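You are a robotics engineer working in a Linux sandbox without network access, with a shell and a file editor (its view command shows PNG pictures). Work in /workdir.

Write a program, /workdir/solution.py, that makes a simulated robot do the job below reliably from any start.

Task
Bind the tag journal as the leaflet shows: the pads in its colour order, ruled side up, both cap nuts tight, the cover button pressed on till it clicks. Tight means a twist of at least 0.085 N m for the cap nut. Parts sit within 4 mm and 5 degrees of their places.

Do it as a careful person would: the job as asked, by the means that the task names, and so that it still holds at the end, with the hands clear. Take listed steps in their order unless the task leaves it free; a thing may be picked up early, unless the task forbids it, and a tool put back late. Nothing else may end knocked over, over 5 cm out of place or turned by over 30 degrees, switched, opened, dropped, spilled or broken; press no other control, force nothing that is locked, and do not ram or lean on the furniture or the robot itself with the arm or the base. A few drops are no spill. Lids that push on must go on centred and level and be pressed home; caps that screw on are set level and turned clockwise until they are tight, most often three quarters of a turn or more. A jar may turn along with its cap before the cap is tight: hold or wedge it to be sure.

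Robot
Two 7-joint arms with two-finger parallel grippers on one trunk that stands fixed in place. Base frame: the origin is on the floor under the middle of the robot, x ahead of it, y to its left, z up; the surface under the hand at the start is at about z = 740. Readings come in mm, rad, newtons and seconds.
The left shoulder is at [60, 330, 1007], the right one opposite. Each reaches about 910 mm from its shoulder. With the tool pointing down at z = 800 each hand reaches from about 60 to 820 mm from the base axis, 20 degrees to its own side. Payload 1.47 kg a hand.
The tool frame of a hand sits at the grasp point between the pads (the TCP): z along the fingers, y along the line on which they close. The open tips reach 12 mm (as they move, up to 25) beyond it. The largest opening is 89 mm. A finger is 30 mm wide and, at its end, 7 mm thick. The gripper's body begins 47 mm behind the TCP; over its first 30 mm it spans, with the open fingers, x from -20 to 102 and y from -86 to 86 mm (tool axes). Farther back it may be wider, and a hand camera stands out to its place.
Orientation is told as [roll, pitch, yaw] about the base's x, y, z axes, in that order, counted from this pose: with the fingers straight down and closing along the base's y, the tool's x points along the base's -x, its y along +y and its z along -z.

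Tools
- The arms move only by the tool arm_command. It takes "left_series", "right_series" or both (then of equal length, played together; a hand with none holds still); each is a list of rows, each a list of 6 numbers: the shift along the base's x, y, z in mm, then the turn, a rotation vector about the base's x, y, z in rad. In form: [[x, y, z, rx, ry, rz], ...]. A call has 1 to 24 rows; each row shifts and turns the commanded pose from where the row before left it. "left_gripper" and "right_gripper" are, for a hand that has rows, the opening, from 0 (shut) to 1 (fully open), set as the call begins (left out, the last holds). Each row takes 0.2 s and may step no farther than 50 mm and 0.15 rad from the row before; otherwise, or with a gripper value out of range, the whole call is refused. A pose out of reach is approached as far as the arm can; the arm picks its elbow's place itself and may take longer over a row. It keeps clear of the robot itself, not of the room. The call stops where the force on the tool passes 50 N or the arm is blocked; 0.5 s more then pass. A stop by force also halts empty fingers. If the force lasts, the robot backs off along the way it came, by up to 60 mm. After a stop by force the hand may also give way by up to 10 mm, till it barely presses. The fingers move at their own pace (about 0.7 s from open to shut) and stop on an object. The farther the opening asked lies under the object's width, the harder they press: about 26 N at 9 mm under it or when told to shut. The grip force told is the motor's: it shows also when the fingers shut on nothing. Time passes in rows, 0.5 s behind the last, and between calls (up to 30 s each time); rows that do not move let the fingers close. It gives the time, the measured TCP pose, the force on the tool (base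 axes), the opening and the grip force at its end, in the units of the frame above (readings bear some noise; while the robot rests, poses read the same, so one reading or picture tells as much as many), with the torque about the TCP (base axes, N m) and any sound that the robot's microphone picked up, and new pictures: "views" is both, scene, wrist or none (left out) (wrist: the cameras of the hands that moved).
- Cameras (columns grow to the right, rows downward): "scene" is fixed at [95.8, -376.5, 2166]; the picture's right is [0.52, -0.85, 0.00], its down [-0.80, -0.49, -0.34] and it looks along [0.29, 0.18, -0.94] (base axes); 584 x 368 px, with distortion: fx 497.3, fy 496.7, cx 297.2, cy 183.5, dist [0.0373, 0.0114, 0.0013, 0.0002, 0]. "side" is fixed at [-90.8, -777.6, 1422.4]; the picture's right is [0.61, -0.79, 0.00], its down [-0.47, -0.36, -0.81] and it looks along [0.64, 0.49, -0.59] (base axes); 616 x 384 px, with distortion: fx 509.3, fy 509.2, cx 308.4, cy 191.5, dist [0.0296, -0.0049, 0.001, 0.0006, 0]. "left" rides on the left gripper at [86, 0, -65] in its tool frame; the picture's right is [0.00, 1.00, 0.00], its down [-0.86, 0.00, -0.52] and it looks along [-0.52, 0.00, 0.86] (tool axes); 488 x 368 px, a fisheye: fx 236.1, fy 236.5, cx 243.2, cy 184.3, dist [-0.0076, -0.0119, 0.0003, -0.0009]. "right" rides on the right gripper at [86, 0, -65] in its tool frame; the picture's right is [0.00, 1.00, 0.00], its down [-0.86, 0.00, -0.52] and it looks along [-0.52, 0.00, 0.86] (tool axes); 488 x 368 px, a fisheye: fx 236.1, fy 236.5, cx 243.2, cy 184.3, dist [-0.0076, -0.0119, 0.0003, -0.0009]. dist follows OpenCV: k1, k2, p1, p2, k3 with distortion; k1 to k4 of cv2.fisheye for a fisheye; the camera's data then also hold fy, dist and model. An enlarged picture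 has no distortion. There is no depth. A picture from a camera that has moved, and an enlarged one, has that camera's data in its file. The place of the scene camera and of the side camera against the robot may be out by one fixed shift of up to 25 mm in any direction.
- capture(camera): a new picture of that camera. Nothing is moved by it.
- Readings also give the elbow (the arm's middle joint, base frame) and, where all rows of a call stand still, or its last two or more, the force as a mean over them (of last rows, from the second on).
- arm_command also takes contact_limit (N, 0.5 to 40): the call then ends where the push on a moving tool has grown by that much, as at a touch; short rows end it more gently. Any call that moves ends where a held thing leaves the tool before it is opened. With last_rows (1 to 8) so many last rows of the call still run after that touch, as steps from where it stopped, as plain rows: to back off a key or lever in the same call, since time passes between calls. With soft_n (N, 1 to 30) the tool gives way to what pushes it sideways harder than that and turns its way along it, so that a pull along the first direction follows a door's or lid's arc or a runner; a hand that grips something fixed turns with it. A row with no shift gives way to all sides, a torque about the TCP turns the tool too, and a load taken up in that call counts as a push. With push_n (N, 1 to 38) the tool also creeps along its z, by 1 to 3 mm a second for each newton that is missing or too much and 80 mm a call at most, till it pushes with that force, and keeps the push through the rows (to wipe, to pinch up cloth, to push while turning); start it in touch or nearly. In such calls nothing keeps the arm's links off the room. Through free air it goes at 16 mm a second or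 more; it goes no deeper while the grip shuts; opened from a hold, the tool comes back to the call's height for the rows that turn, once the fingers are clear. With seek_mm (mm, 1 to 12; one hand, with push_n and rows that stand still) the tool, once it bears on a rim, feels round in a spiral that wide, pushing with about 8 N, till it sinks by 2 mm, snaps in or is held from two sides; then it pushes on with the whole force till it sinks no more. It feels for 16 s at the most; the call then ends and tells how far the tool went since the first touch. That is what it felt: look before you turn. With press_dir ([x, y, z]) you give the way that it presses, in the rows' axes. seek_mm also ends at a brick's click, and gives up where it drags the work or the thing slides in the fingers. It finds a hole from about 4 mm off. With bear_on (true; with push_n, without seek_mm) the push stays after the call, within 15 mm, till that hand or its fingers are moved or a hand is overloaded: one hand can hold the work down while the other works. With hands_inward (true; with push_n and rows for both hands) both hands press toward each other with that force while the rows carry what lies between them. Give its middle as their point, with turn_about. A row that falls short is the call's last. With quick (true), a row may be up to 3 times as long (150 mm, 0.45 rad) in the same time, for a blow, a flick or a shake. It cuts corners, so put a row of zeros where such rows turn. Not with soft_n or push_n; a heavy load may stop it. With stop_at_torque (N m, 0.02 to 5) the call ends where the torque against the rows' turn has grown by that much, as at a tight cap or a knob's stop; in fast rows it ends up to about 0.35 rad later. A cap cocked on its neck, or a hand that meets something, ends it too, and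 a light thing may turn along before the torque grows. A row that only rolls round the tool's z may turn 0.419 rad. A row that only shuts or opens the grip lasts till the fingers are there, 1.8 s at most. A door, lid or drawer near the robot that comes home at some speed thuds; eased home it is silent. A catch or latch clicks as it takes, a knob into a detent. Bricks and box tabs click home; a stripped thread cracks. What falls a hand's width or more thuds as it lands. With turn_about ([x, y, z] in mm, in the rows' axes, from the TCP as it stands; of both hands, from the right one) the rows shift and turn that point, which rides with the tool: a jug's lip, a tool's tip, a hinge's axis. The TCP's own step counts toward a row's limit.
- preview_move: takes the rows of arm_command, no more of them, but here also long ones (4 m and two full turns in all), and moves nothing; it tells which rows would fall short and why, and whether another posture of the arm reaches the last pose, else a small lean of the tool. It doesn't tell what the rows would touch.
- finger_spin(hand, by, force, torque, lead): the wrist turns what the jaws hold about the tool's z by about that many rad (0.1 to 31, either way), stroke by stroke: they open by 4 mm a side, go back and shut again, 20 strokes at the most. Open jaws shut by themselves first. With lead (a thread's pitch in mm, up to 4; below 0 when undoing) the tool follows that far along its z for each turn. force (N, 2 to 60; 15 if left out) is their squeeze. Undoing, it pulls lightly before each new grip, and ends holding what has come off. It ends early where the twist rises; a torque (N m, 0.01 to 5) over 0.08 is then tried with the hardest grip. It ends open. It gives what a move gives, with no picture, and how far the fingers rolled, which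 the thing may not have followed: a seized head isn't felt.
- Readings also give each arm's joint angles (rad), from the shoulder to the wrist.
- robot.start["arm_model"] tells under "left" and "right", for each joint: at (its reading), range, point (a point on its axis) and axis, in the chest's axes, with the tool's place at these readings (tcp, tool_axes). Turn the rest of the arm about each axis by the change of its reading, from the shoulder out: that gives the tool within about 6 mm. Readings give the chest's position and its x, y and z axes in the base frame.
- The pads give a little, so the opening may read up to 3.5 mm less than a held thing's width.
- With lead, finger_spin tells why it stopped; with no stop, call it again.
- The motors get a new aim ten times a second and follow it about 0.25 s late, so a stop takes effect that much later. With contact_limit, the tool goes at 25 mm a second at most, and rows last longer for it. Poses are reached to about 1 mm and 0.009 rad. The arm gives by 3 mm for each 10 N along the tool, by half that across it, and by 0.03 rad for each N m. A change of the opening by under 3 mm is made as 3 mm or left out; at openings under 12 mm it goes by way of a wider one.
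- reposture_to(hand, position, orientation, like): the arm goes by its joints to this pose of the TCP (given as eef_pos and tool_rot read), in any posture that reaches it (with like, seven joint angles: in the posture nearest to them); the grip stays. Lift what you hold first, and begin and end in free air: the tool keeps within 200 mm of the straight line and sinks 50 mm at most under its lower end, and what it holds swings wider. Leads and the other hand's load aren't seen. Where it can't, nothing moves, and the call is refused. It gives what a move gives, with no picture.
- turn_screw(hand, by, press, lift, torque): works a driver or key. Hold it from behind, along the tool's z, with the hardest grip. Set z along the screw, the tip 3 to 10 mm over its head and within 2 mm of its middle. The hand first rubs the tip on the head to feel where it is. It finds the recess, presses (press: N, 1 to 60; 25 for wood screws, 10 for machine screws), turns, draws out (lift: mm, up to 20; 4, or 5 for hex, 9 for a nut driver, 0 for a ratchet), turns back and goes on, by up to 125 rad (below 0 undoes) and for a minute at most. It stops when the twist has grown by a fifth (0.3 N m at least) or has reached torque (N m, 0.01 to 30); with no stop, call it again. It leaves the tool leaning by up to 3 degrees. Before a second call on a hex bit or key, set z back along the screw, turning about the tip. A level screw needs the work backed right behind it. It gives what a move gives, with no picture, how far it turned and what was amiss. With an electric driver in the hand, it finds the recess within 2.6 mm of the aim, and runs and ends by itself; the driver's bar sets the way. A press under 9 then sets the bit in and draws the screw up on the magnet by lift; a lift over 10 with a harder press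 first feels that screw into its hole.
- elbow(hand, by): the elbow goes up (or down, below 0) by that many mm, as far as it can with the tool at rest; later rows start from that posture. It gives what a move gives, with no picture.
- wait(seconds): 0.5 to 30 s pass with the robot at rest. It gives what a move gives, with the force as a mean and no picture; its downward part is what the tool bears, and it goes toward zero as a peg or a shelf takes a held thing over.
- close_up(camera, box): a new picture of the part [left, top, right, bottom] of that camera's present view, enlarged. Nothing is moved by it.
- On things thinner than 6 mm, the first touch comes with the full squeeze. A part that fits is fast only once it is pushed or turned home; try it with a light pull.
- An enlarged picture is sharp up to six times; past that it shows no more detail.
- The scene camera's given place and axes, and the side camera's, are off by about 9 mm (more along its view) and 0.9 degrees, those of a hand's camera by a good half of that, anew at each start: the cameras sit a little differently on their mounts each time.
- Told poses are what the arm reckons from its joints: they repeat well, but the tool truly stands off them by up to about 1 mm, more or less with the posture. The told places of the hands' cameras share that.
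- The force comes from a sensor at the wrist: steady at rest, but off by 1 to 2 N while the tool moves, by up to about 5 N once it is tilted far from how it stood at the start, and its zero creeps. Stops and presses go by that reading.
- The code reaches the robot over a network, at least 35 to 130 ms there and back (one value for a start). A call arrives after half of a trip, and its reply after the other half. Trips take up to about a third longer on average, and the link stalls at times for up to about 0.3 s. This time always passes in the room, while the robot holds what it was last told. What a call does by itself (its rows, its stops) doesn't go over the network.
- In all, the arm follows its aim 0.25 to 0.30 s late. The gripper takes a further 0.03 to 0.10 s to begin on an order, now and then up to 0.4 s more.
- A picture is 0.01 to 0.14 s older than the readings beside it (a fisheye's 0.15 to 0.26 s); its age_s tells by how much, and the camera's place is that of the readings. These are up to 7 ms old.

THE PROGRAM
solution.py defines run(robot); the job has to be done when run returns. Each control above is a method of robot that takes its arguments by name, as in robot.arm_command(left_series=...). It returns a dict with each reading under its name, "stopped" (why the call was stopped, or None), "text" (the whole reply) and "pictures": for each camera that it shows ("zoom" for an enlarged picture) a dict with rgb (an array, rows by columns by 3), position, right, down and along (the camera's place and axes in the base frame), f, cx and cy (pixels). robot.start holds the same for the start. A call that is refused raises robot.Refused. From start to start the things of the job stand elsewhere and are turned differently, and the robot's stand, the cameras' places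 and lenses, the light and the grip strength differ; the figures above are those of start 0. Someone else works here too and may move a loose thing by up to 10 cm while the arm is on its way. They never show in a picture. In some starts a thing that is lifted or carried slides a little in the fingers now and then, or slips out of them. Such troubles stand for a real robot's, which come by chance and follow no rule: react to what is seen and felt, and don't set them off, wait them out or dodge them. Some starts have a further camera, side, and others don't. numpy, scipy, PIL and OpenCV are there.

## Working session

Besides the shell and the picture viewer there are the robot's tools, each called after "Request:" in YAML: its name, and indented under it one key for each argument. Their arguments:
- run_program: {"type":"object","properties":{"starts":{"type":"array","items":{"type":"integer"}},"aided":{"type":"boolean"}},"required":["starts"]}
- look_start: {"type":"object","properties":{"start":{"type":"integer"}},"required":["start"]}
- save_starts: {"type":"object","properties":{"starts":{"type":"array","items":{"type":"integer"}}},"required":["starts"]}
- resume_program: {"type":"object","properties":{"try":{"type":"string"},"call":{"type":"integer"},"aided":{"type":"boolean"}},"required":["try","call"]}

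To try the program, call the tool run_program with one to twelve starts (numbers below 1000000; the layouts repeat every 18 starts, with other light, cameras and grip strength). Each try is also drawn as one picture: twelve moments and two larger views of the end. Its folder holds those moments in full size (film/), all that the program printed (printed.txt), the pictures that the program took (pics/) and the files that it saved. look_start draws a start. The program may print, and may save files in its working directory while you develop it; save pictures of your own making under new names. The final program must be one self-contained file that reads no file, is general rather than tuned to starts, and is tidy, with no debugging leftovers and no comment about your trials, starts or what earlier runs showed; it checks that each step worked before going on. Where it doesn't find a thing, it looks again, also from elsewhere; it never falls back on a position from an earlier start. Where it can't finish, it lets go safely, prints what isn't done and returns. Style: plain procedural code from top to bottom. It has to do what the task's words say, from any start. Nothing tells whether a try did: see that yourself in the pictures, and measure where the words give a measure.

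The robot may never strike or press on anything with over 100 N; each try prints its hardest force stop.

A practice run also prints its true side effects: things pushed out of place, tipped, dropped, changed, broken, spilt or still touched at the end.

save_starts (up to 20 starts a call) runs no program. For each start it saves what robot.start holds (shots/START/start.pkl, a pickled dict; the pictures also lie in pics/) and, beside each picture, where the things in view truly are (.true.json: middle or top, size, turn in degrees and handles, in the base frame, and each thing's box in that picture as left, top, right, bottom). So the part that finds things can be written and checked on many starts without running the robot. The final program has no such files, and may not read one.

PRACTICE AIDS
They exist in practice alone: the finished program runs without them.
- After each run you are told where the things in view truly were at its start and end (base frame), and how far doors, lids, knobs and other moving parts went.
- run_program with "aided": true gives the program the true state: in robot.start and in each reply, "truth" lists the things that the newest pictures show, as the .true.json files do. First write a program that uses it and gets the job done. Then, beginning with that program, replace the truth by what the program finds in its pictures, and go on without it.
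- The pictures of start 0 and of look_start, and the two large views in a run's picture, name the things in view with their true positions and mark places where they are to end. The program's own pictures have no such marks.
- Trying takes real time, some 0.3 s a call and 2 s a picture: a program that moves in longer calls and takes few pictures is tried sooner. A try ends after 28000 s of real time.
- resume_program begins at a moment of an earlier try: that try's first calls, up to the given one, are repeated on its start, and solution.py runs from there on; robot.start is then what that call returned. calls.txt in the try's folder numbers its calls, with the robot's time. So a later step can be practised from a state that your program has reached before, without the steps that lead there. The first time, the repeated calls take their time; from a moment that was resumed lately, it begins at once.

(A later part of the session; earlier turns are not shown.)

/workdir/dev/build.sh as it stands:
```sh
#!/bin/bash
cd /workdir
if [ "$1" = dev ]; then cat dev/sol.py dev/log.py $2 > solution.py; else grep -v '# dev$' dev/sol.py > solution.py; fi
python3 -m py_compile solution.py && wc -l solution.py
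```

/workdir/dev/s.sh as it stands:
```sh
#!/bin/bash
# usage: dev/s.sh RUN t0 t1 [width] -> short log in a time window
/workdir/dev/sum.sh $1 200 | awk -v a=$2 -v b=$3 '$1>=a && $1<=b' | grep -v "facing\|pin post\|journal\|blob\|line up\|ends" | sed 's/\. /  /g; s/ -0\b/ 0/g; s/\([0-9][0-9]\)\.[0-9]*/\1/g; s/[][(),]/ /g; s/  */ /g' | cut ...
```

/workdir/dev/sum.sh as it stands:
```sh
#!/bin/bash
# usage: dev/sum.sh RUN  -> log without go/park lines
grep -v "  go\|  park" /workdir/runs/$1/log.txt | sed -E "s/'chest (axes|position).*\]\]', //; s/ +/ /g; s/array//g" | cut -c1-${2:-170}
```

Request:
run_program:
  starts: [4000,4001,4003,4005]
  aided: true

```text
start 4000: the program ran to its end; ended at 1421 s after 642 calls; force stops 0; side effects: none; picture: runs/063_start4000/film.png
truly, at the start (base frame, mm): paper pad middle [434.0, 86.0, 757.0], turned -91.0 degrees; paper pad middle [531.0, -419.0, 757.0], turned -89.0 degrees; paper pad middle [438.0, -90.0, 757.0], turned -89.0 degrees; paper pad middle [434.0, 174.0, 757.0], turned -91.0 degrees; paper pad middle [533.0, -595.0, 757.0], turned -89.0 degrees; paper pad middle [532.0, -331.0, 757.0], turned -88.0 degrees; paper pad middle [434.0, -2.0, 757.0], turned -91.0 degrees; cover board middle [531.0, -507.0, 758.0], turned -89.0 degrees; binding strip middle [598.0, 190.0, 756.0], turned -75.0 degrees; cap nut middle [726.0, -51.0, 747.0], turned -33.0 degrees; cap nut middle [681.0, -376.0, 747.0], turned 147.0 degrees; cover button middle [768.0, -533.0, 746.0], turned -59.0 degrees; back board middle [565.0, -200.0, 783.0], turned -90.0 degrees; paper rest middle [528.0, -463.0, 747.0], turned -89.0 degrees; paper rest middle [432.0, 42.0, 747.0], turned -90.0 degrees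; fittings board middle [697.0, -500.0, 743.0], turned -90.0 degrees
truly, at the end (base frame, mm): paper pad middle [566.0, -200.0, 759.0], turned -91.0 degrees; paper pad middle [566.0, -200.0, 765.0], turned -91.0 degrees; paper pad middle [566.0, -200.0, 771.0], turned -90.0 degrees; paper pad middle [566.0, -200.0, 777.0], turned -90.0 degrees; paper pad middle [567.0, -200.0, 783.0], turned -90.0 degrees; paper pad middle [566.0, -200.0, 789.0], turned -90.0 degrees; paper pad middle [566.0, -200.0, 795.0], turned -90.0 degrees; cover board middle [566.0, -200.0, 802.0], turned -90.0 degrees; binding strip middle [628.0, -200.0, 804.0], turned -90.0 degrees; cap nut middle [627.0, -218.0, 814.0], turned -154.0 degrees; cap nut middle [628.0, -182.0, 814.0], turned 122.0 degrees; cover button middle [531.0, -200.0, 808.0], turned -46.0 degrees; paper rest middle [528.0, -463.0, 747.0], turned -89.0 degrees; fittings board middle [697.0, -500.0, 743.0], turned -90.0 degrees
button: stopped in row 8 (right hand): the held thing left the tool
button: it is not found
The journal is bound.

start 4001: the program ran to its end; ended at 1212 s after 533 calls; force stops 0; side effects: none; picture: runs/063_start4001/film.png
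truly, at the start (base frame, mm): paper pad middle [470.0, 62.0, 757.0], turned -74.0 degrees; paper pad middle [612.0, -496.0, 757.0], turned -102.0 degrees; paper pad middle [525.0, -106.0, 757.0], turned -72.0 degrees; paper pad middle [445.0, 146.0, 757.0], turned -74.0 degrees; paper pad middle [574.0, -668.0, 757.0], turned -102.0 degrees; paper pad middle [633.0, -411.0, 757.0], turned -101.0 degrees; paper pad middle [496.0, -23.0, 757.0], turned -74.0 degrees; cover board middle [593.0, -582.0, 758.0], turned -102.0 degrees; binding strip middle [699.0, 100.0, 756.0], turned -68.0 degrees; cap nut middle [803.0, -51.0, 747.0], turned -53.0 degrees; cap nut middle [765.0, -445.0, 747.0], turned -149.0 degrees; cover button middle [760.0, -272.0, 746.0], turned 49.0 degrees; paper rest middle [481.0, 19.0, 747.0], turned -73.0 degrees; back board middle [615.0, -250.0, 783.0], turned -90.0 degrees
truly, at the end (base frame, mm): paper pad middle [617.0, -249.0, 759.0], turned -91.0 degrees; paper pad middle [617.0, -249.0, 765.0], turned -91.0 degrees; paper pad middle [617.0, -249.0, 771.0], turned -91.0 degrees; paper pad middle [616.0, -249.0, 777.0], turned -91.0 degrees; paper pad middle [616.0, -249.0, 783.0], turned -91.0 degrees; paper pad middle [617.0, -249.0, 789.0], turned -91.0 degrees; paper pad middle [616.0, -249.0, 795.0], turned -91.0 degrees; cover board middle [615.0, -250.0, 802.0], turned -91.0 degrees; binding strip middle [677.0, -250.0, 804.0], turned -92.0 degrees; cap nut middle [677.0, -268.0, 814.0], turned -159.0 degrees; cap nut middle [678.0, -232.0, 814.0], turned -68.0 degrees; cover button middle [580.0, -249.0, 808.0], turned 46.0 degrees; paper rest middle [599.0, -538.0, 747.0], turned -102.0 degrees
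strip: the fingers did not close on it
The journal is bound.

start 4003: the program ran to its end; ended at 1127 s after 471 calls; force stops 0; side effects: none; picture: runs/063_start4003/film.png
truly, at the start (base frame, mm): paper pad middle [493.0, 117.0, 757.0], turned -101.0 degrees; paper pad middle [492.0, -409.0, 757.0], turned -112.0 degrees; paper pad middle [467.0, -58.0, 757.0], turned -98.0 degrees; paper pad middle [507.0, 203.0, 757.0], turned -101.0 degrees; paper pad middle [425.0, -572.0, 757.0], turned -112.0 degrees; paper pad middle [528.0, -329.0, 757.0], turned -111.0 degrees; paper pad middle [478.0, 30.0, 757.0], turned -101.0 degrees; cover board middle [458.0, -491.0, 758.0], turned -112.0 degrees; binding strip middle [635.0, 40.0, 756.0], turned -61.0 degrees; cap nut middle [687.0, -197.0, 747.0], turned -116.0 degrees; cap nut middle [702.0, -99.0, 747.0], turned -156.0 degrees; cover button middle [668.0, -622.0, 750.0], turned -80.0 degrees; back board middle [565.0, -200.0, 783.0], turned -90.0 degrees; paper rest middle [484.0, 74.0, 747.0], turned -100.0 degrees; fittings board middle [652.0, 9.0, 747.0], turned -61.0 degrees; paper rest middle [472.0, -449.0, 747.0], turned -112.0 degrees
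truly, at the end (base frame, mm): paper pad middle [567.0, -200.0, 759.0], turned -90.0 degrees; paper pad middle [567.0, -200.0, 765.0], turned -90.0 degrees; paper pad middle [566.0, -200.0, 771.0], turned -90.0 degrees; paper pad middle [566.0, -200.0, 777.0], turned -90.0 degrees; paper pad middle [566.0, -200.0, 783.0], turned -90.0 degrees; paper pad middle [566.0, -200.0, 789.0], turned -91.0 degrees; paper pad middle [566.0, -200.0, 795.0], turned -91.0 degrees; cover board middle [566.0, -200.0, 802.0], turned -90.0 degrees; binding strip middle [627.0, -200.0, 804.0], turned -91.0 degrees; cap nut middle [628.0, -182.0, 814.0], turned -134.0 degrees; cap nut middle [627.0, -218.0, 814.0], turned 169.0 degrees; cover button middle [531.0, -200.0, 808.0], turned -151.0 degrees; paper rest middle [472.0, -449.0, 747.0], turned -112.0 degrees; fittings board middle [678.0, -541.0, 743.0], turned -79.0 degrees
The journal is bound.

start 4005: the program ran to its end; ended at 1220 s after 519 calls; force stops 0; side effects: none; picture: runs/063_start4005/film.png
truly, at the start (base frame, mm): paper pad middle [491.0, 92.0, 757.0], turned -77.0 degrees; paper pad middle [573.0, -402.0, 757.0], turned -101.0 degrees; paper pad middle [540.0, -77.0, 757.0], turned -74.0 degrees; paper pad middle [469.0, 177.0, 757.0], turned -77.0 degrees; paper pad middle [539.0, -575.0, 757.0], turned -101.0 degrees; paper pad middle [592.0, -316.0, 757.0], turned -100.0 degrees; paper pad middle [514.0, 7.0, 757.0], turned -77.0 degrees; cover board middle [556.0, -488.0, 758.0], turned -101.0 degrees; binding strip middle [762.0, 108.0, 756.0], turned -63.0 degrees; cap nut middle [698.0, -198.0, 747.0], turned -135.0 degrees; cap nut middle [742.0, -156.0, 747.0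], turned 163.0 degrees; cover button middle [726.0, -365.0, 746.0], turned 39.0 degrees; back board middle [565.0, -200.0, 783.0], turned -90.0 degrees; paper rest middle [501.0, 49.0, 747.0], turned -75.0 degrees; paper rest middle [561.0, -444.0, 747.0], turned -101.0 degrees
truly, at the end (base frame, mm): paper pad middle [566.0, -198.0, 759.0], turned -90.0 degrees; paper pad middle [566.0, -198.0, 765.0], turned -90.0 degrees; paper pad middle [567.0, -198.0, 771.0], turned -90.0 degrees; paper pad middle [566.0, -198.0, 777.0], turned -90.0 degrees; paper pad middle [567.0, -198.0, 783.0], turned -90.0 degrees; paper pad middle [566.0, -198.0, 789.0], turned -90.0 degrees; paper pad middle [566.0, -198.0, 795.0], turned -90.0 degrees; cover board middle [566.0, -199.0, 802.0], turned -90.0 degrees; binding strip middle [627.0, -199.0, 804.0], turned -90.0 degrees; cap nut middle [628.0, -217.0, 814.0], turned -174.0 degrees; cap nut middle [628.0, -181.0, 814.0], turned 99.0 degrees; cover button middle [531.0, -199.0, 808.0], turned 84.0 degrees; paper rest middle [561.0, -444.0, 747.0], turned -101.0 degrees; fittings board middle [697.0, -500.0, 743.0], turned -90.0 degrees
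The journal is bound.
```

```bash
cd /workdir && cat runs/063_*/log.txt | grep "nut pushed\|seated nut" | sed 's/\. /  /g; s/[][(),]/ /g; s/  */ /g' | cut -c1-130; for r in runs/063_*; do echo $r $(grep -c " square" $r/log.txt); done; t=$(grep "SETBACK button stopped" runs/063_start4000/log.txt | cut -d' ' -f1); dev/s.sh 063_start4000 $((t-12)) 1500 150
```

```text
689 nut pushed {'seek_mm': 4} 0 1.8 -0.3 -0 0.01 -0 -1.6 -0.8 5.2 6.8
870 seated nut -0.84 -0.82 -1.51 0 0 0 1 1 0.98 
962 nut pushed {'seek_mm': 4} 1.2 -0.4 -4.2 0.01 0 -0 0.1 4.1 4.4 3.56
1138 seated nut -0.18 -0.86 -1.56 0 0 0 0.9 0.9 0.92 
737 nut pushed {'seek_mm': 4} 0.4 3.6 -4.9 -0.02 -0.02 -0.01 -2.5 -0.7 0.9 3.21
913 seated nut -0.03 0.31 -1.17 0 0 0 0.48 0.93 0.92 
996 nut pushed {'seek_mm': 4} 1.5 1.5 -3.8 -0.01 -0.01 -0.01 -1.9 0.9 1.2 3.08
1170 seated nut 0.19 -0.53 -2.51 0 0 0 0.9 0.9 0.4 
643 nut pushed {'seek_mm': 4} -0.5 -2.9 -3.8 0.01 -0.01 0 -3.1 -2.2 2.2 3.3
825 seated nut 0.04 -0.07 -1.48 0 0 0 1 1 1. 
879 nut pushed {'seek_mm': 4} 2.3 -0.8 -4.3 -0.01 -0 -0.01 0.8 -1.7 0.1 3.42
1060 seated nut -0.17 -0.28 -2.32 0 0 0 1 1 0.42 
767 nut pushed {'seek_mm': 4} -1.4 2.9 -3.6 0 -0.01 0 -0.1 -0.6 0.7 2.84
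943 seated nut -0.37 -0.41 -1.3 0 0 0 0.43 0.93 0.93 
998 nut pushed {'seek_mm': 4} 0.8 0.3 -3.8 -0 0.02 -0 0.6 1.2 1.3 3.34
1182 seated nut -0.34 0.19 -0.91 0 0 0 0.37 1 1 
runs/063_start4000 5
runs/063_start4001 5
runs/063_start4003 5
runs/063_start4005 7
1175 inspect button 420 -280 748 419 -280 748 0 0.74 
1175 measure button 420 -280 746 0 0 0 0.97 
1175 grasp button 0.01 right 420 -280 768 0.26 0 0 True
1185 pick button right 420 -280 768 0.26 0 0 0.54 22
1187 SETBACK button stopped in row 8 right hand : the held thing left the tool
1194 inspect button 518 -209 815 580 -190 815 0 0.3 
1197 inspect button 420 -280 748 
1200 inspect button 580 -190 815 585 -189 815 0 0.46 
1200 measure button 583 -191 821 0 0 0 0.55 0.43 0.47 0.38 
1206 inspect button 767 -534 748 
1210 inspect button 554 -515 748 
1216 inspect button 494 62 748 
1219 inspect button 494 101 748 
1226 inspect button 542 -465 748 507 -358 748 0 0.03 
1232 inspect button 361 65 748 372 -31 748 0 0.14 
1237 inspect button 509 -469 748 506 -358 748 0 0.03 
1295 inspect button 589 -210 815 585 -211 815 0 0.43 
1295 measure button 585 -210 822 0 0 0 0.38 0.3 0.45 0.35 
1295 tip over inf left 613 -211 780 -1.56 0 0 -1 0.01 
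1300 inspect button 556 -611 748 
1307 inspect button 365 -32 748 370 -28 748 0 0.31 
1307 measure button 369 -28 758 0 0 0 0.47 0.47 0.55 0.38 
1307 tip over 0.06 right 397 -34 780 1.35 0 0 -0.98 0.22 
1318 SETBACK button it is not found
1327 inspect button 518 -209 815 579 -211 815 0 0.3 
1330 inspect button 420 -280 748 
1334 inspect button 579 -211 815 585 -211 815 0 0.46 
1334 measure button 584 -210 822 0 0 0 0.38 0.38 0.42 0.33 
1395 inspect button 359 -22 748 359 -24 748 0 0.71 
1395 measure button 360 -25 745 0 0 0 0.83 0.83 0.85 0.82 
1395 grasp button 0.08 right 360 -25 768 0 0 0 True
1403 pick button right 360 -25 768 0 0 0 1.04 22
1411 lower 0.2 True
1413 push {'push_n': 13} 532 -200 828 0 0 0 'heard: snap' 
```

```bash
cd /workdir && cp dev/sol.py dev/sol_v10.py && dev/build.sh dev
```

```text
1365 solution.py
```

Request:
run_program:
  starts: [4012,4013,4014,4015,4016,4017,4018,4019,4020,4021,4022,4023]

```text
start 4012: the program ran to its end; ended at 1034 s after 416 calls; force stops 0; side effects: none; picture: runs/064_start4012/film.png
truly, at the start (base frame, mm): paper pad middle [427.0, 165.0, 757.0], turned -73.0 degrees; paper pad middle [515.0, -373.0, 757.0], turned -100.0 degrees; paper pad middle [486.0, -1.0, 757.0], turned -71.0 degrees; paper pad middle [400.0, 248.0, 757.0], turned -73.0 degrees; paper pad middle [485.0, -547.0, 757.0], turned -100.0 degrees; paper pad middle [532.0, -287.0, 757.0], turned -99.0 degrees; paper pad middle [455.0, 81.0, 757.0], turned -73.0 degrees; cover board middle [499.0, -460.0, 758.0], turned -100.0 degrees; binding strip middle [663.0, 189.0, 756.0], turned -93.0 degrees; cap nut middle [604.0, -52.0, 747.0], turned 0.0 degrees; cap nut middle [676.0, -307.0, 747.0], turned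 123.0 degrees; cover button middle [829.0, -435.0, 746.0], turned 21.0 degrees; back board middle [565.0, -150.0, 783.0], turned -90.0 degrees; paper rest middle [440.0, 122.0, 747.0], turned -72.0 degrees; fittings board middle [661.0, 154.0, 747.0], turned -93.0 degrees; paper rest middle [504.0, -416.0, 747.0], turned -100.0 degrees
truly, at the end (base frame, mm): paper pad middle [566.0, -150.0, 759.0], turned -90.0 degrees; paper pad middle [566.0, -150.0, 765.0], turned -90.0 degrees; paper pad middle [567.0, -150.0, 771.0], turned -90.0 degrees; paper pad middle [567.0, -150.0, 777.0], turned -90.0 degrees; paper pad middle [566.0, -150.0, 783.0], turned -90.0 degrees; paper pad middle [566.0, -150.0, 789.0], turned -90.0 degrees; paper pad middle [566.0, -150.0, 795.0], turned -90.0 degrees; cover board middle [566.0, -152.0, 802.0], turned -88.0 degrees; binding strip middle [627.0, -150.0, 804.0], turned -88.0 degrees; cap nut middle [628.0, -168.0, 814.0], turned -85.0 degrees; cap nut middle [628.0, -132.0, 814.0], turned 106.0 degrees; cover button middle [531.0, -153.0, 808.0], turned 102.0 degrees; paper rest middle [504.0, -416.0, 747.0], turned -100.0 degrees; fittings board middle [697.0, -450.0, 743.0], turned -90.0 degrees
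The journal is bound.

start 4013: the program ran to its end; ended at 1069 s after 432 calls; force stops 0; side effects: none; picture: runs/064_start4013/film.png
truly, at the start (base frame, mm): paper pad middle [487.0, 139.0, 757.0], turned -86.0 degrees; paper pad middle [418.0, -401.0, 757.0], turned -74.0 degrees; paper pad middle [506.0, -36.0, 757.0], turned -84.0 degrees; paper pad middle [479.0, 227.0, 757.0], turned -86.0 degrees; paper pad middle [467.0, -570.0, 757.0], turned -74.0 degrees; paper pad middle [395.0, -316.0, 757.0], turned -72.0 degrees; paper pad middle [495.0, 51.0, 757.0], turned -86.0 degrees; cover board middle [442.0, -485.0, 758.0], turned -74.0 degrees; binding strip middle [677.0, 67.0, 756.0], turned -97.0 degrees; cap nut middle [711.0, -139.0, 747.0], turned -99.0 degrees; cap nut middle [674.0, -267.0, 747.0], turned 55.0 degrees; cover button middle [583.0, -451.0, 746.0], turned 153.0 degrees; paper rest middle [489.0, 95.0, 747.0], turned -85.0 degrees; back board middle [565.0, -200.0, 783.0], turned -90.0 degrees; fittings board middle [673.0, 32.0, 747.0], turned -97.0 degrees; paper rest middle [427.0, -444.0, 747.0], turned -74.0 degrees
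truly, at the end (base frame, mm): paper pad middle [566.0, -199.0, 759.0], turned -90.0 degrees; paper pad middle [567.0, -199.0, 765.0], turned -90.0 degrees; paper pad middle [566.0, -199.0, 771.0], turned -90.0 degrees; paper pad middle [567.0, -199.0, 777.0], turned -90.0 degrees; paper pad middle [567.0, -199.0, 783.0], turned -90.0 degrees; paper pad middle [567.0, -198.0, 789.0], turned -91.0 degrees; paper pad middle [566.0, -198.0, 795.0], turned -91.0 degrees; cover board middle [566.0, -199.0, 802.0], turned -90.0 degrees; binding strip middle [628.0, -199.0, 804.0], turned -91.0 degrees; cap nut middle [628.0, -217.0, 814.0], turned 73.0 degrees; cap nut middle [628.0, -181.0, 814.0], turned 43.0 degrees; cover button middle [531.0, -199.0, 808.0], turned 167.0 degrees; paper rest middle [427.0, -444.0, 747.0], turned -74.0 degrees; fittings board middle [697.0, -500.0, 743.0], turned -90.0 degrees
first cap nut: the fingers did not close on it
second cap nut: it does not sit in the fingers as it should
The journal is bound.

start 4014: the program ran to its end; ended at 1140 s after 481 calls; force stops 0; side effects: none; picture: runs/064_start4014/film.png
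truly, at the start (base frame, mm): paper pad middle [437.0, 167.0, 757.0], turned -89.0 degrees; paper pad middle [467.0, -391.0, 757.0], turned -92.0 degrees; paper pad middle [449.0, -9.0, 757.0], turned -86.0 degrees; paper pad middle [433.0, 255.0, 757.0], turned -89.0 degrees; paper pad middle [460.0, -567.0, 757.0], turned -92.0 degrees; paper pad middle [472.0, -304.0, 757.0], turned -91.0 degrees; paper pad middle [441.0, 79.0, 757.0], turned -89.0 degrees; cover board middle [463.0, -479.0, 758.0], turned -92.0 degrees; binding strip middle [753.0, 178.0, 756.0], turned -126.0 degrees; cap nut middle [676.0, -216.0, 747.0], turned -22.0 degrees; cap nut middle [710.0, -657.0, 747.0], turned 145.0 degrees; cover button middle [747.0, -202.0, 746.0], turned -111.0 degrees; paper rest middle [438.0, 123.0, 747.0], turned -88.0 degrees; back board middle [565.0, -150.0, 783.0], turned -90.0 degrees; paper rest middle [462.0, -435.0, 747.0], turned -92.0 degrees; fittings board middle [732.0, 150.0, 747.0], turned -126.0 degrees
truly, at the end (base frame, mm): paper pad middle [566.0, -150.0, 759.0], turned -90.0 degrees; paper pad middle [566.0, -149.0, 765.0], turned -90.0 degrees; paper pad middle [566.0, -149.0, 771.0], turned -91.0 degrees; paper pad middle [566.0, -150.0, 777.0], turned -90.0 degrees; paper pad middle [567.0, -150.0, 783.0], turned -90.0 degrees; paper pad middle [566.0, -149.0, 789.0], turned -90.0 degrees; paper pad middle [565.0, -149.0, 795.0], turned -90.0 degrees; cover board middle [565.0, -149.0, 802.0], turned -90.0 degrees; binding strip middle [627.0, -149.0, 804.0], turned -90.0 degrees; cap nut middle [628.0, -168.0, 814.0], turned -5.0 degrees; cap nut middle [628.0, -132.0, 814.0], turned 168.0 degrees; cover button middle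 [530.0, -149.0, 808.0], turned -98.0 degrees; paper rest middle [462.0, -435.0, 747.0], turned -92.0 degrees; fittings board middle [697.0, -450.0, 743.0], turned -90.0 degrees
pad 2: stopped in row 5 (right hand): the held thing left the tool
first cap nut: the fingers did not close on it
second cap nut: a pose is out of reach
second cap nut: stopped in row 5 (right hand): the held thing left the tool
button: stopped in row 7 (right hand): the held thing left the tool
The journal is bound.

start 4015: the program ran to its end; ended at 1146 s after 477 calls; force stops 0; side effects: none; picture: runs/064_start4015/film.png
truly, at the start (base frame, mm): paper pad middle [486.0, 195.0, 757.0], turned -74.0 degrees; paper pad middle [577.0, -327.0, 757.0], turned -87.0 degrees; paper pad middle [543.0, 29.0, 757.0], turned -71.0 degrees; paper pad middle [460.0, 279.0, 757.0], turned -74.0 degrees; paper pad middle [585.0, -503.0, 757.0], turned -87.0 degrees; paper pad middle [575.0, -239.0, 757.0], turned -86.0 degrees; paper pad middle [513.0, 112.0, 757.0], turned -74.0 degrees; cover board middle [580.0, -415.0, 758.0], turned -87.0 degrees; binding strip middle [714.0, 280.0, 756.0], turned -86.0 degrees; cap nut middle [677.0, -13.0, 747.0], turned 15.0 degrees; cap nut middle [388.0, -411.0, 747.0], turned 78.0 degrees; cover button middle [682.0, -186.0, 746.0], turned 13.0 degrees; back board middle [565.0, -100.0, 783.0], turned -90.0 degrees; paper rest middle [498.0, 153.0, 747.0], turned -72.0 degrees; fittings board middle [717.0, 245.0, 747.0], turned -86.0 degrees; paper rest middle [575.0, -372.0, 747.0], turned -87.0 degrees
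truly, at the end (base frame, mm): paper pad middle [566.0, -99.0, 759.0], turned -90.0 degrees; paper pad middle [566.0, -99.0, 765.0], turned -90.0 degrees; paper pad middle [566.0, -99.0, 771.0], turned -90.0 degrees; paper pad middle [567.0, -99.0, 777.0], turned -90.0 degrees; paper pad middle [566.0, -99.0, 783.0], turned -90.0 degrees; paper pad middle [566.0, -99.0, 789.0], turned -90.0 degrees; paper pad middle [566.0, -99.0, 795.0], turned -90.0 degrees; cover board middle [565.0, -99.0, 802.0], turned -91.0 degrees; binding strip middle [627.0, -100.0, 804.0], turned -91.0 degrees; cap nut middle [628.0, -81.0, 814.0], turned -33.0 degrees; cap nut middle [628.0, -117.0, 814.0], turned 74.0 degrees; cover button middle [530.0, -99.0, 808.0], turned 13.0 degrees; paper rest middle [575.0, -372.0, 747.0], turned -87.0 degrees; fittings board middle [697.0, -400.0, 743.0], turned -90.0 degrees
strip: the fingers did not close on it
strip: the fingers did not close on it
strip: stopped in row 4 (right hand): the held thing left the tool
The journal is bound.

start 4016: the program ran to its end; ended at 1341 s after 551 calls; force stops 0; side effects: none; picture: runs/064_start4016/film.png
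truly, at the start (base frame, mm): paper pad middle [521.0, 2.0, 757.0], turned -83.0 degrees; paper pad middle [517.0, -517.0, 757.0], turned -75.0 degrees; paper pad middle [551.0, -172.0, 757.0], turned -80.0 degrees; paper pad middle [508.0, 89.0, 757.0], turned -83.0 degrees; paper pad middle [564.0, -687.0, 757.0], turned -75.0 degrees; paper pad middle [495.0, -432.0, 757.0], turned -73.0 degrees; paper pad middle [534.0, -85.0, 757.0], turned -83.0 degrees; cover board middle [540.0, -602.0, 758.0], turned -75.0 degrees; binding strip middle [667.0, 38.0, 756.0], turned -75.0 degrees; cap nut middle [760.0, -254.0, 747.0], turned -98.0 degrees; cap nut middle [807.0, -626.0, 747.0], turned -116.0 degrees; cover button middle [713.0, -417.0, 746.0], turned 145.0 degrees; back board middle [615.0, -300.0, 783.0], turned -90.0 degrees; paper rest middle [526.0, -42.0, 747.0], turned -81.0 degrees; fittings board middle [676.0, 4.0, 747.0], turned -75.0 degrees; paper rest middle [525.0, -560.0, 747.0], turned -75.0 degrees
truly, at the end (base frame, mm): paper pad middle [616.0, -300.0, 759.0], turned -91.0 degrees; paper pad middle [617.0, -299.0, 765.0], turned -91.0 degrees; paper pad middle [617.0, -299.0, 771.0], turned -91.0 degrees; paper pad middle [617.0, -299.0, 777.0], turned -90.0 degrees; paper pad middle [616.0, -299.0, 783.0], turned -91.0 degrees; paper pad middle [617.0, -300.0, 789.0], turned -90.0 degrees; paper pad middle [616.0, -300.0, 795.0], turned -90.0 degrees; cover board middle [616.0, -299.0, 802.0], turned -91.0 degrees; binding strip middle [678.0, -300.0, 804.0], turned -90.0 degrees; cap nut middle [678.0, -282.0, 814.0], turned -161.0 degrees; cap nut middle [677.0, -318.0, 814.0], turned -56.0 degrees; cover button middle [581.0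, -299.0, 808.0], turned 160.0 degrees; paper rest middle [525.0, -560.0, 747.0], turned -75.0 degrees; upright middle [610.0, 823.0, 840.0], turned -90.0 degrees; back board middle [616.0, -300.0, 783.0], turned -90.0 degrees
pad 1: stopped in row 13 (right hand): the held thing left the tool
pad 4: stopped in row 6 (right hand): the held thing left the tool
pad 4: something is in the fingers' way
pad 4: stopped in row 3 (right hand): the held thing left the tool
first cap nut: stopped in row 10 (right hand): the held thing left the tool
The journal is bound.

start 4017: the program ran to its end; ended at 954 s after 371 calls; force stops 0; side effects: none; picture: runs/064_start4017/film.png
truly, at the start (base frame, mm): paper pad middle [457.0, 99.0, 757.0], turned -73.0 degrees; paper pad middle [504.0, -418.0, 757.0], turned -83.0 degrees; paper pad middle [516.0, -67.0, 757.0], turned -71.0 degrees; paper pad middle [430.0, 182.0, 757.0], turned -73.0 degrees; paper pad middle [524.0, -593.0, 757.0], turned -83.0 degrees; paper pad middle [496.0, -330.0, 757.0], turned -82.0 degrees; paper pad middle [485.0, 15.0, 757.0], turned -73.0 degrees; cover board middle [513.0, -505.0, 758.0], turned -83.0 degrees; binding strip middle [665.0, 31.0, 756.0], turned -80.0 degrees; cap nut middle [717.0, -122.0, 747.0], turned 1.0 degrees; cap nut middle [701.0, -306.0, 747.0], turned 178.0 degrees; cover button middle [729.0, -261.0, 746.0], turned 125.0 degrees; paper rest middle [470.0, 56.0, 747.0], turned -72.0 degrees; fittings board middle [672.0, -4.0, 747.0], turned -80.0 degrees; back board middle [565.0, -200.0, 783.0], turned -90.0 degrees
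truly, at the end (base frame, mm): paper pad middle [566.0, -200.0, 759.0], turned -90.0 degrees; paper pad middle [566.0, -200.0, 765.0], turned -90.0 degrees; paper pad middle [566.0, -200.0, 771.0], turned -90.0 degrees; paper pad middle [566.0, -200.0, 777.0], turned -90.0 degrees; paper pad middle [566.0, -200.0, 783.0], turned -90.0 degrees; paper pad middle [566.0, -200.0, 789.0], turned -90.0 degrees; paper pad middle [565.0, -200.0, 795.0], turned -90.0 degrees; cover board middle [565.0, -200.0, 802.0], turned -90.0 degrees; binding strip middle [628.0, -201.0, 804.0], turned -91.0 degrees; cap nut middle [627.0, -218.0, 814.0], turned -65.0 degrees; cap nut middle [628.0, -182.0, 814.0], turned 164.0 degrees; cover button middle [530.0, -200.0, 808.0], turned -13.0 degrees; paper rest middle [505.0, -462.0, 747.0], turned -83.0 degrees; fittings board middle [697.0, -500.0, 743.0], turned -90.0 degrees
The journal is bound.

start 4018: the program ran to its end; ended at 1048 s after 433 calls; force stops 0; side effects: none; picture: runs/064_start4018/film.png
truly, at the start (base frame, mm): paper pad middle [434.0, 86.0, 757.0], turned -91.0 degrees; paper pad middle [531.0, -419.0, 757.0], turned -89.0 degrees; paper pad middle [438.0, -90.0, 757.0], turned -89.0 degrees; paper pad middle [434.0, 174.0, 757.0], turned -91.0 degrees; paper pad middle [533.0, -595.0, 757.0], turned -89.0 degrees; paper pad middle [532.0, -331.0, 757.0], turned -88.0 degrees; paper pad middle [434.0, -2.0, 757.0], turned -91.0 degrees; cover board middle [531.0, -507.0, 758.0], turned -89.0 degrees; binding strip middle [598.0, 190.0, 756.0], turned -75.0 degrees; cap nut middle [726.0, -51.0, 747.0], turned -33.0 degrees; cap nut middle [681.0, -376.0, 747.0], turned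 147.0 degrees; cover button middle [768.0, -533.0, 746.0], turned -59.0 degrees; back board middle [565.0, -200.0, 783.0], turned -90.0 degrees; paper rest middle [432.0, 42.0, 747.0], turned -90.0 degrees; fittings board middle [608.0, 156.0, 747.0], turned -75.0 degrees; paper rest middle [528.0, -463.0, 747.0], turned -89.0 degrees
truly, at the end (base frame, mm): paper pad middle [566.0, -198.0, 759.0], turned -91.0 degrees; paper pad middle [566.0, -199.0, 765.0], turned -91.0 degrees; paper pad middle [566.0, -199.0, 771.0], turned -91.0 degrees; paper pad middle [566.0, -199.0, 777.0], turned -91.0 degrees; paper pad middle [566.0, -199.0, 783.0], turned -91.0 degrees; paper pad middle [566.0, -199.0, 789.0], turned -91.0 degrees; paper pad middle [566.0, -198.0, 795.0], turned -91.0 degrees; cover board middle [565.0, -199.0, 802.0], turned -91.0 degrees; binding strip middle [627.0, -200.0, 804.0], turned -91.0 degrees; cap nut middle [628.0, -182.0, 814.0], turned -140.0 degrees; cap nut middle [627.0, -218.0, 814.0], turned 135.0 degrees; cover button middle [530.0, -198.0, 808.0], turned 21.0 degrees; paper rest middle [528.0, -463.0, 747.0], turned -89.0 degrees; fittings board middle [697.0, -500.0, 743.0], turned -90.0 degrees
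The journal is bound.

start 4019: the program ran to its end; ended at 1008 s after 410 calls; force stops 0; side effects: none; picture: runs/064_start4019/film.png
truly, at the start (base frame, mm): paper pad middle [470.0, 62.0, 757.0], turned -74.0 degrees; paper pad middle [612.0, -496.0, 757.0], turned -102.0 degrees; paper pad middle [525.0, -106.0, 757.0], turned -72.0 degrees; paper pad middle [445.0, 146.0, 757.0], turned -74.0 degrees; paper pad middle [574.0, -668.0, 757.0], turned -102.0 degrees; paper pad middle [633.0, -411.0, 757.0], turned -101.0 degrees; paper pad middle [496.0, -23.0, 757.0], turned -74.0 degrees; cover board middle [593.0, -582.0, 758.0], turned -102.0 degrees; binding strip middle [699.0, 100.0, 756.0], turned -68.0 degrees; cap nut middle [803.0, -51.0, 747.0], turned -53.0 degrees; cap nut middle [765.0, -445.0, 747.0], turned -149.0 degrees; cover button middle [760.0, -272.0, 746.0], turned 49.0 degrees; paper rest middle [481.0, 19.0, 747.0], turned -73.0 degrees; back board middle [615.0, -250.0, 783.0], turned -90.0 degrees; fittings board middle [712.0, 68.0, 747.0], turned -68.0 degrees
truly, at the end (base frame, mm): paper pad middle [616.0, -248.0, 759.0], turned -90.0 degrees; paper pad middle [617.0, -249.0, 765.0], turned -90.0 degrees; paper pad middle [617.0, -248.0, 771.0], turned -91.0 degrees; paper pad middle [616.0, -248.0, 777.0], turned -91.0 degrees; paper pad middle [617.0, -249.0, 783.0], turned -90.0 degrees; paper pad middle [617.0, -249.0, 789.0], turned -91.0 degrees; paper pad middle [616.0, -248.0, 795.0], turned -91.0 degrees; cover board middle [616.0, -248.0, 802.0], turned -91.0 degrees; binding strip middle [677.0, -249.0, 804.0], turned -91.0 degrees; cap nut middle [678.0, -231.0, 814.0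], turned -147.0 degrees; cap nut middle [678.0, -267.0, 814.0], turned -74.0 degrees; cover button middle [581.0, -248.0, 808.0], turned 47.0 degrees; paper rest middle [599.0, -538.0, 747.0], turned -102.0 degrees
The journal is bound.

start 4020: the program ran to its end; ended at 1351 s after 572 calls; force stops 0; side effects: none; picture: runs/064_start4020/film.png
truly, at the start (base frame, mm): paper pad middle [518.0, 132.0, 757.0], turned -66.0 degrees; paper pad middle [510.0, -423.0, 757.0], turned -82.0 degrees; paper pad middle [596.0, -26.0, 757.0], turned -64.0 degrees; paper pad middle [480.0, 212.0, 757.0], turned -66.0 degrees; paper pad middle [534.0, -597.0, 757.0], turned -82.0 degrees; paper pad middle [500.0, -335.0, 757.0], turned -81.0 degrees; paper pad middle [555.0, 53.0, 757.0], turned -66.0 degrees; cover board middle [522.0, -510.0, 758.0], turned -82.0 degrees; binding strip middle [734.0, 80.0, 756.0], turned -64.0 degrees; cap nut middle [859.0, 103.0, 747.0], turned -27.0 degrees; cap nut middle [733.0, -262.0, 747.0], turned 43.0 degrees; cover button middle [792.0, -244.0, 746.0], turned -138.0 degrees; paper rest middle [535.0, 92.0, 747.0], turned -65.0 degrees; back board middle [615.0, -200.0, 783.0], turned -90.0 degrees; paper rest middle [513.0, -467.0, 747.0], turned -82.0 degrees
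truly, at the end (base frame, mm): paper pad middle [616.0, -200.0, 759.0], turned -90.0 degrees; paper pad middle [616.0, -200.0, 765.0], turned -90.0 degrees; paper pad middle [616.0, -200.0, 771.0], turned -90.0 degrees; paper pad middle [616.0, -199.0, 777.0], turned -90.0 degrees; paper pad middle [616.0, -200.0, 783.0], turned -90.0 degrees; paper pad middle [616.0, -200.0, 789.0], turned -90.0 degrees; paper pad middle [616.0, -199.0, 795.0], turned -91.0 degrees; cover board middle [615.0, -200.0, 802.0], turned -90.0 degrees; binding strip middle [677.0, -200.0, 804.0], turned -91.0 degrees; cap nut middle [678.0, -218.0, 814.0], turned 118.0 degrees; cap nut middle [678.0, -182.0, 814.0], turned 25.0 degrees; cover button middle [580.0, -200.0, 808.0], turned -73.0 degrees; paper rest middle [513.0, -467.0, 747.0], turned -82.0 degrees
pad 5: stopped in row 15 (right hand): the held thing left the tool
pad 5: stopped in row 5 (right hand): the held thing left the tool
strip: the fingers did not close on it
strip: stopped in row 9 (right hand): the held thing left the tool
second cap nut: stopped in row 4 (left hand): the held thing left the tool
The journal is bound.

start 4021: the program ran to its end; ended at 1113 s after 470 calls; force stops 0; side effects: none; picture: runs/064_start4021/film.png
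truly, at the start (base frame, mm): paper pad middle [493.0, 117.0, 757.0], turned -101.0 degrees; paper pad middle [492.0, -409.0, 757.0], turned -112.0 degrees; paper pad middle [467.0, -58.0, 757.0], turned -98.0 degrees; paper pad middle [507.0, 203.0, 757.0], turned -101.0 degrees; paper pad middle [425.0, -572.0, 757.0], turned -112.0 degrees; paper pad middle [528.0, -329.0, 757.0], turned -111.0 degrees; paper pad middle [478.0, 30.0, 757.0], turned -101.0 degrees; cover board middle [458.0, -491.0, 758.0], turned -112.0 degrees; binding strip middle [635.0, 40.0, 756.0], turned -61.0 degrees; cap nut middle [687.0, -197.0, 747.0], turned -116.0 degrees; cap nut middle [702.0, -99.0, 747.0], turned -156.0 degrees; cover button middle [668.0, -622.0, 750.0], turned -80.0 degrees; back board middle [565.0, -200.0, 783.0], turned -90.0 degrees; paper rest middle [484.0, 74.0, 747.0], turned -100.0 degrees; fittings board middle [652.0, 9.0, 747.0], turned -61.0 degrees; paper rest middle [472.0, -449.0, 747.0], turned -112.0 degrees
truly, at the end (base frame, mm): paper pad middle [567.0, -199.0, 759.0], turned -90.0 degrees; paper pad middle [566.0, -199.0, 765.0], turned -90.0 degrees; paper pad middle [566.0, -199.0, 771.0], turned -90.0 degrees; paper pad middle [567.0, -199.0, 777.0], turned -90.0 degrees; paper pad middle [567.0, -199.0, 783.0], turned -90.0 degrees; paper pad middle [566.0, -199.0, 789.0], turned -90.0 degrees; paper pad middle [566.0, -199.0, 795.0], turned -90.0 degrees; cover board middle [565.0, -199.0, 802.0], turned -90.0 degrees; binding strip middle [628.0, -199.0, 804.0], turned -90.0 degrees; cap nut middle [628.0, -218.0, 814.0], turned -142.0 degrees; cap nut middle [628.0, -182.0, 814.0], turned 168.0 degrees; cover button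 middle [530.0, -199.0, 808.0], turned -150.0 degrees; paper rest middle [472.0, -449.0, 747.0], turned -112.0 degrees; fittings board middle [677.0, -538.0, 743.0], turned -80.0 degrees
pad 1: stopped in row 6 (right hand): the held thing left the tool
pad 4: stopped in row 7 (right hand): the held thing left the tool
pad 4: stopped in row 10 (right hand): the held thing left the tool
pad 5: stopped in row 6 (right hand): the held thing left the tool
pad 7: stopped in row 6 (right hand): the held thing left the tool
strip: the fingers did not close on it
The journal is bound.

start 4022: the program ran to its end; ended at 1181 s after 475 calls; force stops 0; side effects: none; picture: runs/064_start4022/film.png
truly, at the start (base frame, mm): paper pad middle [539.0, 222.0, 757.0], turned -86.0 degrees; paper pad middle [427.0, -313.0, 757.0], turned -84.0 degrees; paper pad middle [559.0, 47.0, 757.0], turned -84.0 degrees; paper pad middle [531.0, 310.0, 757.0], turned -86.0 degrees; paper pad middle [446.0, -488.0, 757.0], turned -84.0 degrees; paper pad middle [419.0, -226.0, 757.0], turned -83.0 degrees; paper pad middle [547.0, 134.0, 757.0], turned -86.0 degrees; cover board middle [436.0, -401.0, 758.0], turned -84.0 degrees; binding strip middle [737.0, 181.0, 756.0], turned -97.0 degrees; cap nut middle [841.0, 245.0, 747.0], turned 147.0 degrees; cap nut middle [649.0, -233.0, 747.0], turned 18.0 degrees; cover button middle [610.0, -195.0, 746.0], turned 167.0 degrees; back board middle [565.0, -100.0, 783.0], turned -90.0 degrees; paper rest middle [541.0, 178.0, 747.0], turned -85.0 degrees
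truly, at the end (base frame, mm): paper pad middle [567.0, -100.0, 759.0], turned -90.0 degrees; paper pad middle [567.0, -99.0, 765.0], turned -90.0 degrees; paper pad middle [566.0, -100.0, 771.0], turned -90.0 degrees; paper pad middle [567.0, -100.0, 777.0], turned -90.0 degrees; paper pad middle [567.0, -100.0, 783.0], turned -90.0 degrees; paper pad middle [566.0, -99.0, 789.0], turned -90.0 degrees; paper pad middle [566.0, -99.0, 795.0], turned -91.0 degrees; cover board middle [565.0, -99.0, 802.0], turned -90.0 degrees; binding strip middle [627.0, -100.0, 804.0], turned -90.0 degrees; cap nut middle [628.0, -82.0, 814.0], turned 125.0 degrees; cap nut middle [628.0, -118.0, 814.0], turned -9.0 degrees; cover button middle [530.0, -99.0, 808.0], turned -133.0 degrees; paper rest middle [428.0, -357.0, 747.0], turned -84.0 degrees; fittings board middle [697.0, -400.0, 743.0], turned -90.0 degrees
strip: the fingers did not close on it
first cap nut: the fingers did not close on it
The journal is bound.

start 4023: the program ran to its end; ended at 1050 s after 436 calls; force stops 0; side effects: none; picture: runs/064_start4023/film.png
truly, at the start (base frame, mm): paper pad middle [491.0, 92.0, 757.0], turned -77.0 degrees; paper pad middle [573.0, -402.0, 757.0], turned -101.0 degrees; paper pad middle [540.0, -77.0, 757.0], turned -74.0 degrees; paper pad middle [469.0, 177.0, 757.0], turned -77.0 degrees; paper pad middle [539.0, -575.0, 757.0], turned -101.0 degrees; paper pad middle [592.0, -316.0, 757.0], turned -100.0 degrees; paper pad middle [514.0, 7.0, 757.0], turned -77.0 degrees; cover board middle [556.0, -488.0, 758.0], turned -101.0 degrees; binding strip middle [762.0, 108.0, 756.0], turned -63.0 degrees; cap nut middle [698.0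, -198.0, 747.0], turned -135.0 degrees; cap nut middle [742.0, -156.0, 747.0], turned 163.0 degrees; cover button middle [726.0, -365.0, 746.0], turned 39.0 degrees; back board middle [565.0, -200.0, 783.0], turned -90.0 degrees; paper rest middle [561.0, -444.0, 747.0], turned -101.0 degrees; paper rest middle [501.0, 49.0, 747.0], turned -75.0 degrees; fittings board middle [697.0, -500.0, 743.0], turned -90.0 degrees
truly, at the end (base frame, mm): paper pad middle [566.0, -200.0, 759.0], turned -90.0 degrees; paper pad middle [566.0, -199.0, 765.0], turned -91.0 degrees; paper pad middle [567.0, -199.0, 771.0], turned -91.0 degrees; paper pad middle [566.0, -199.0, 777.0], turned -91.0 degrees; paper pad middle [566.0, -200.0, 783.0], turned -90.0 degrees; paper pad middle [566.0, -200.0, 789.0], turned -90.0 degrees; paper pad middle [567.0, -200.0, 795.0], turned -90.0 degrees; cover board middle [565.0, -200.0, 802.0], turned -91.0 degrees; binding strip middle [627.0, -200.0, 804.0], turned -91.0 degrees; cap nut middle [627.0, -218.0, 814.0], turned 175.0 degrees; cap nut middle [628.0, -182.0, 814.0], turned 114.0 degrees; cover button middle [530.0, -199.0, 808.0], turned 83.0 degrees; paper rest middle [561.0, -444.0, 747.0], turned -101.0 degrees; fittings board middle [697.0, -500.0, 743.0], turned -90.0 degrees
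second cap nut: it does not sit in the fingers as it should
The journal is bound.
```

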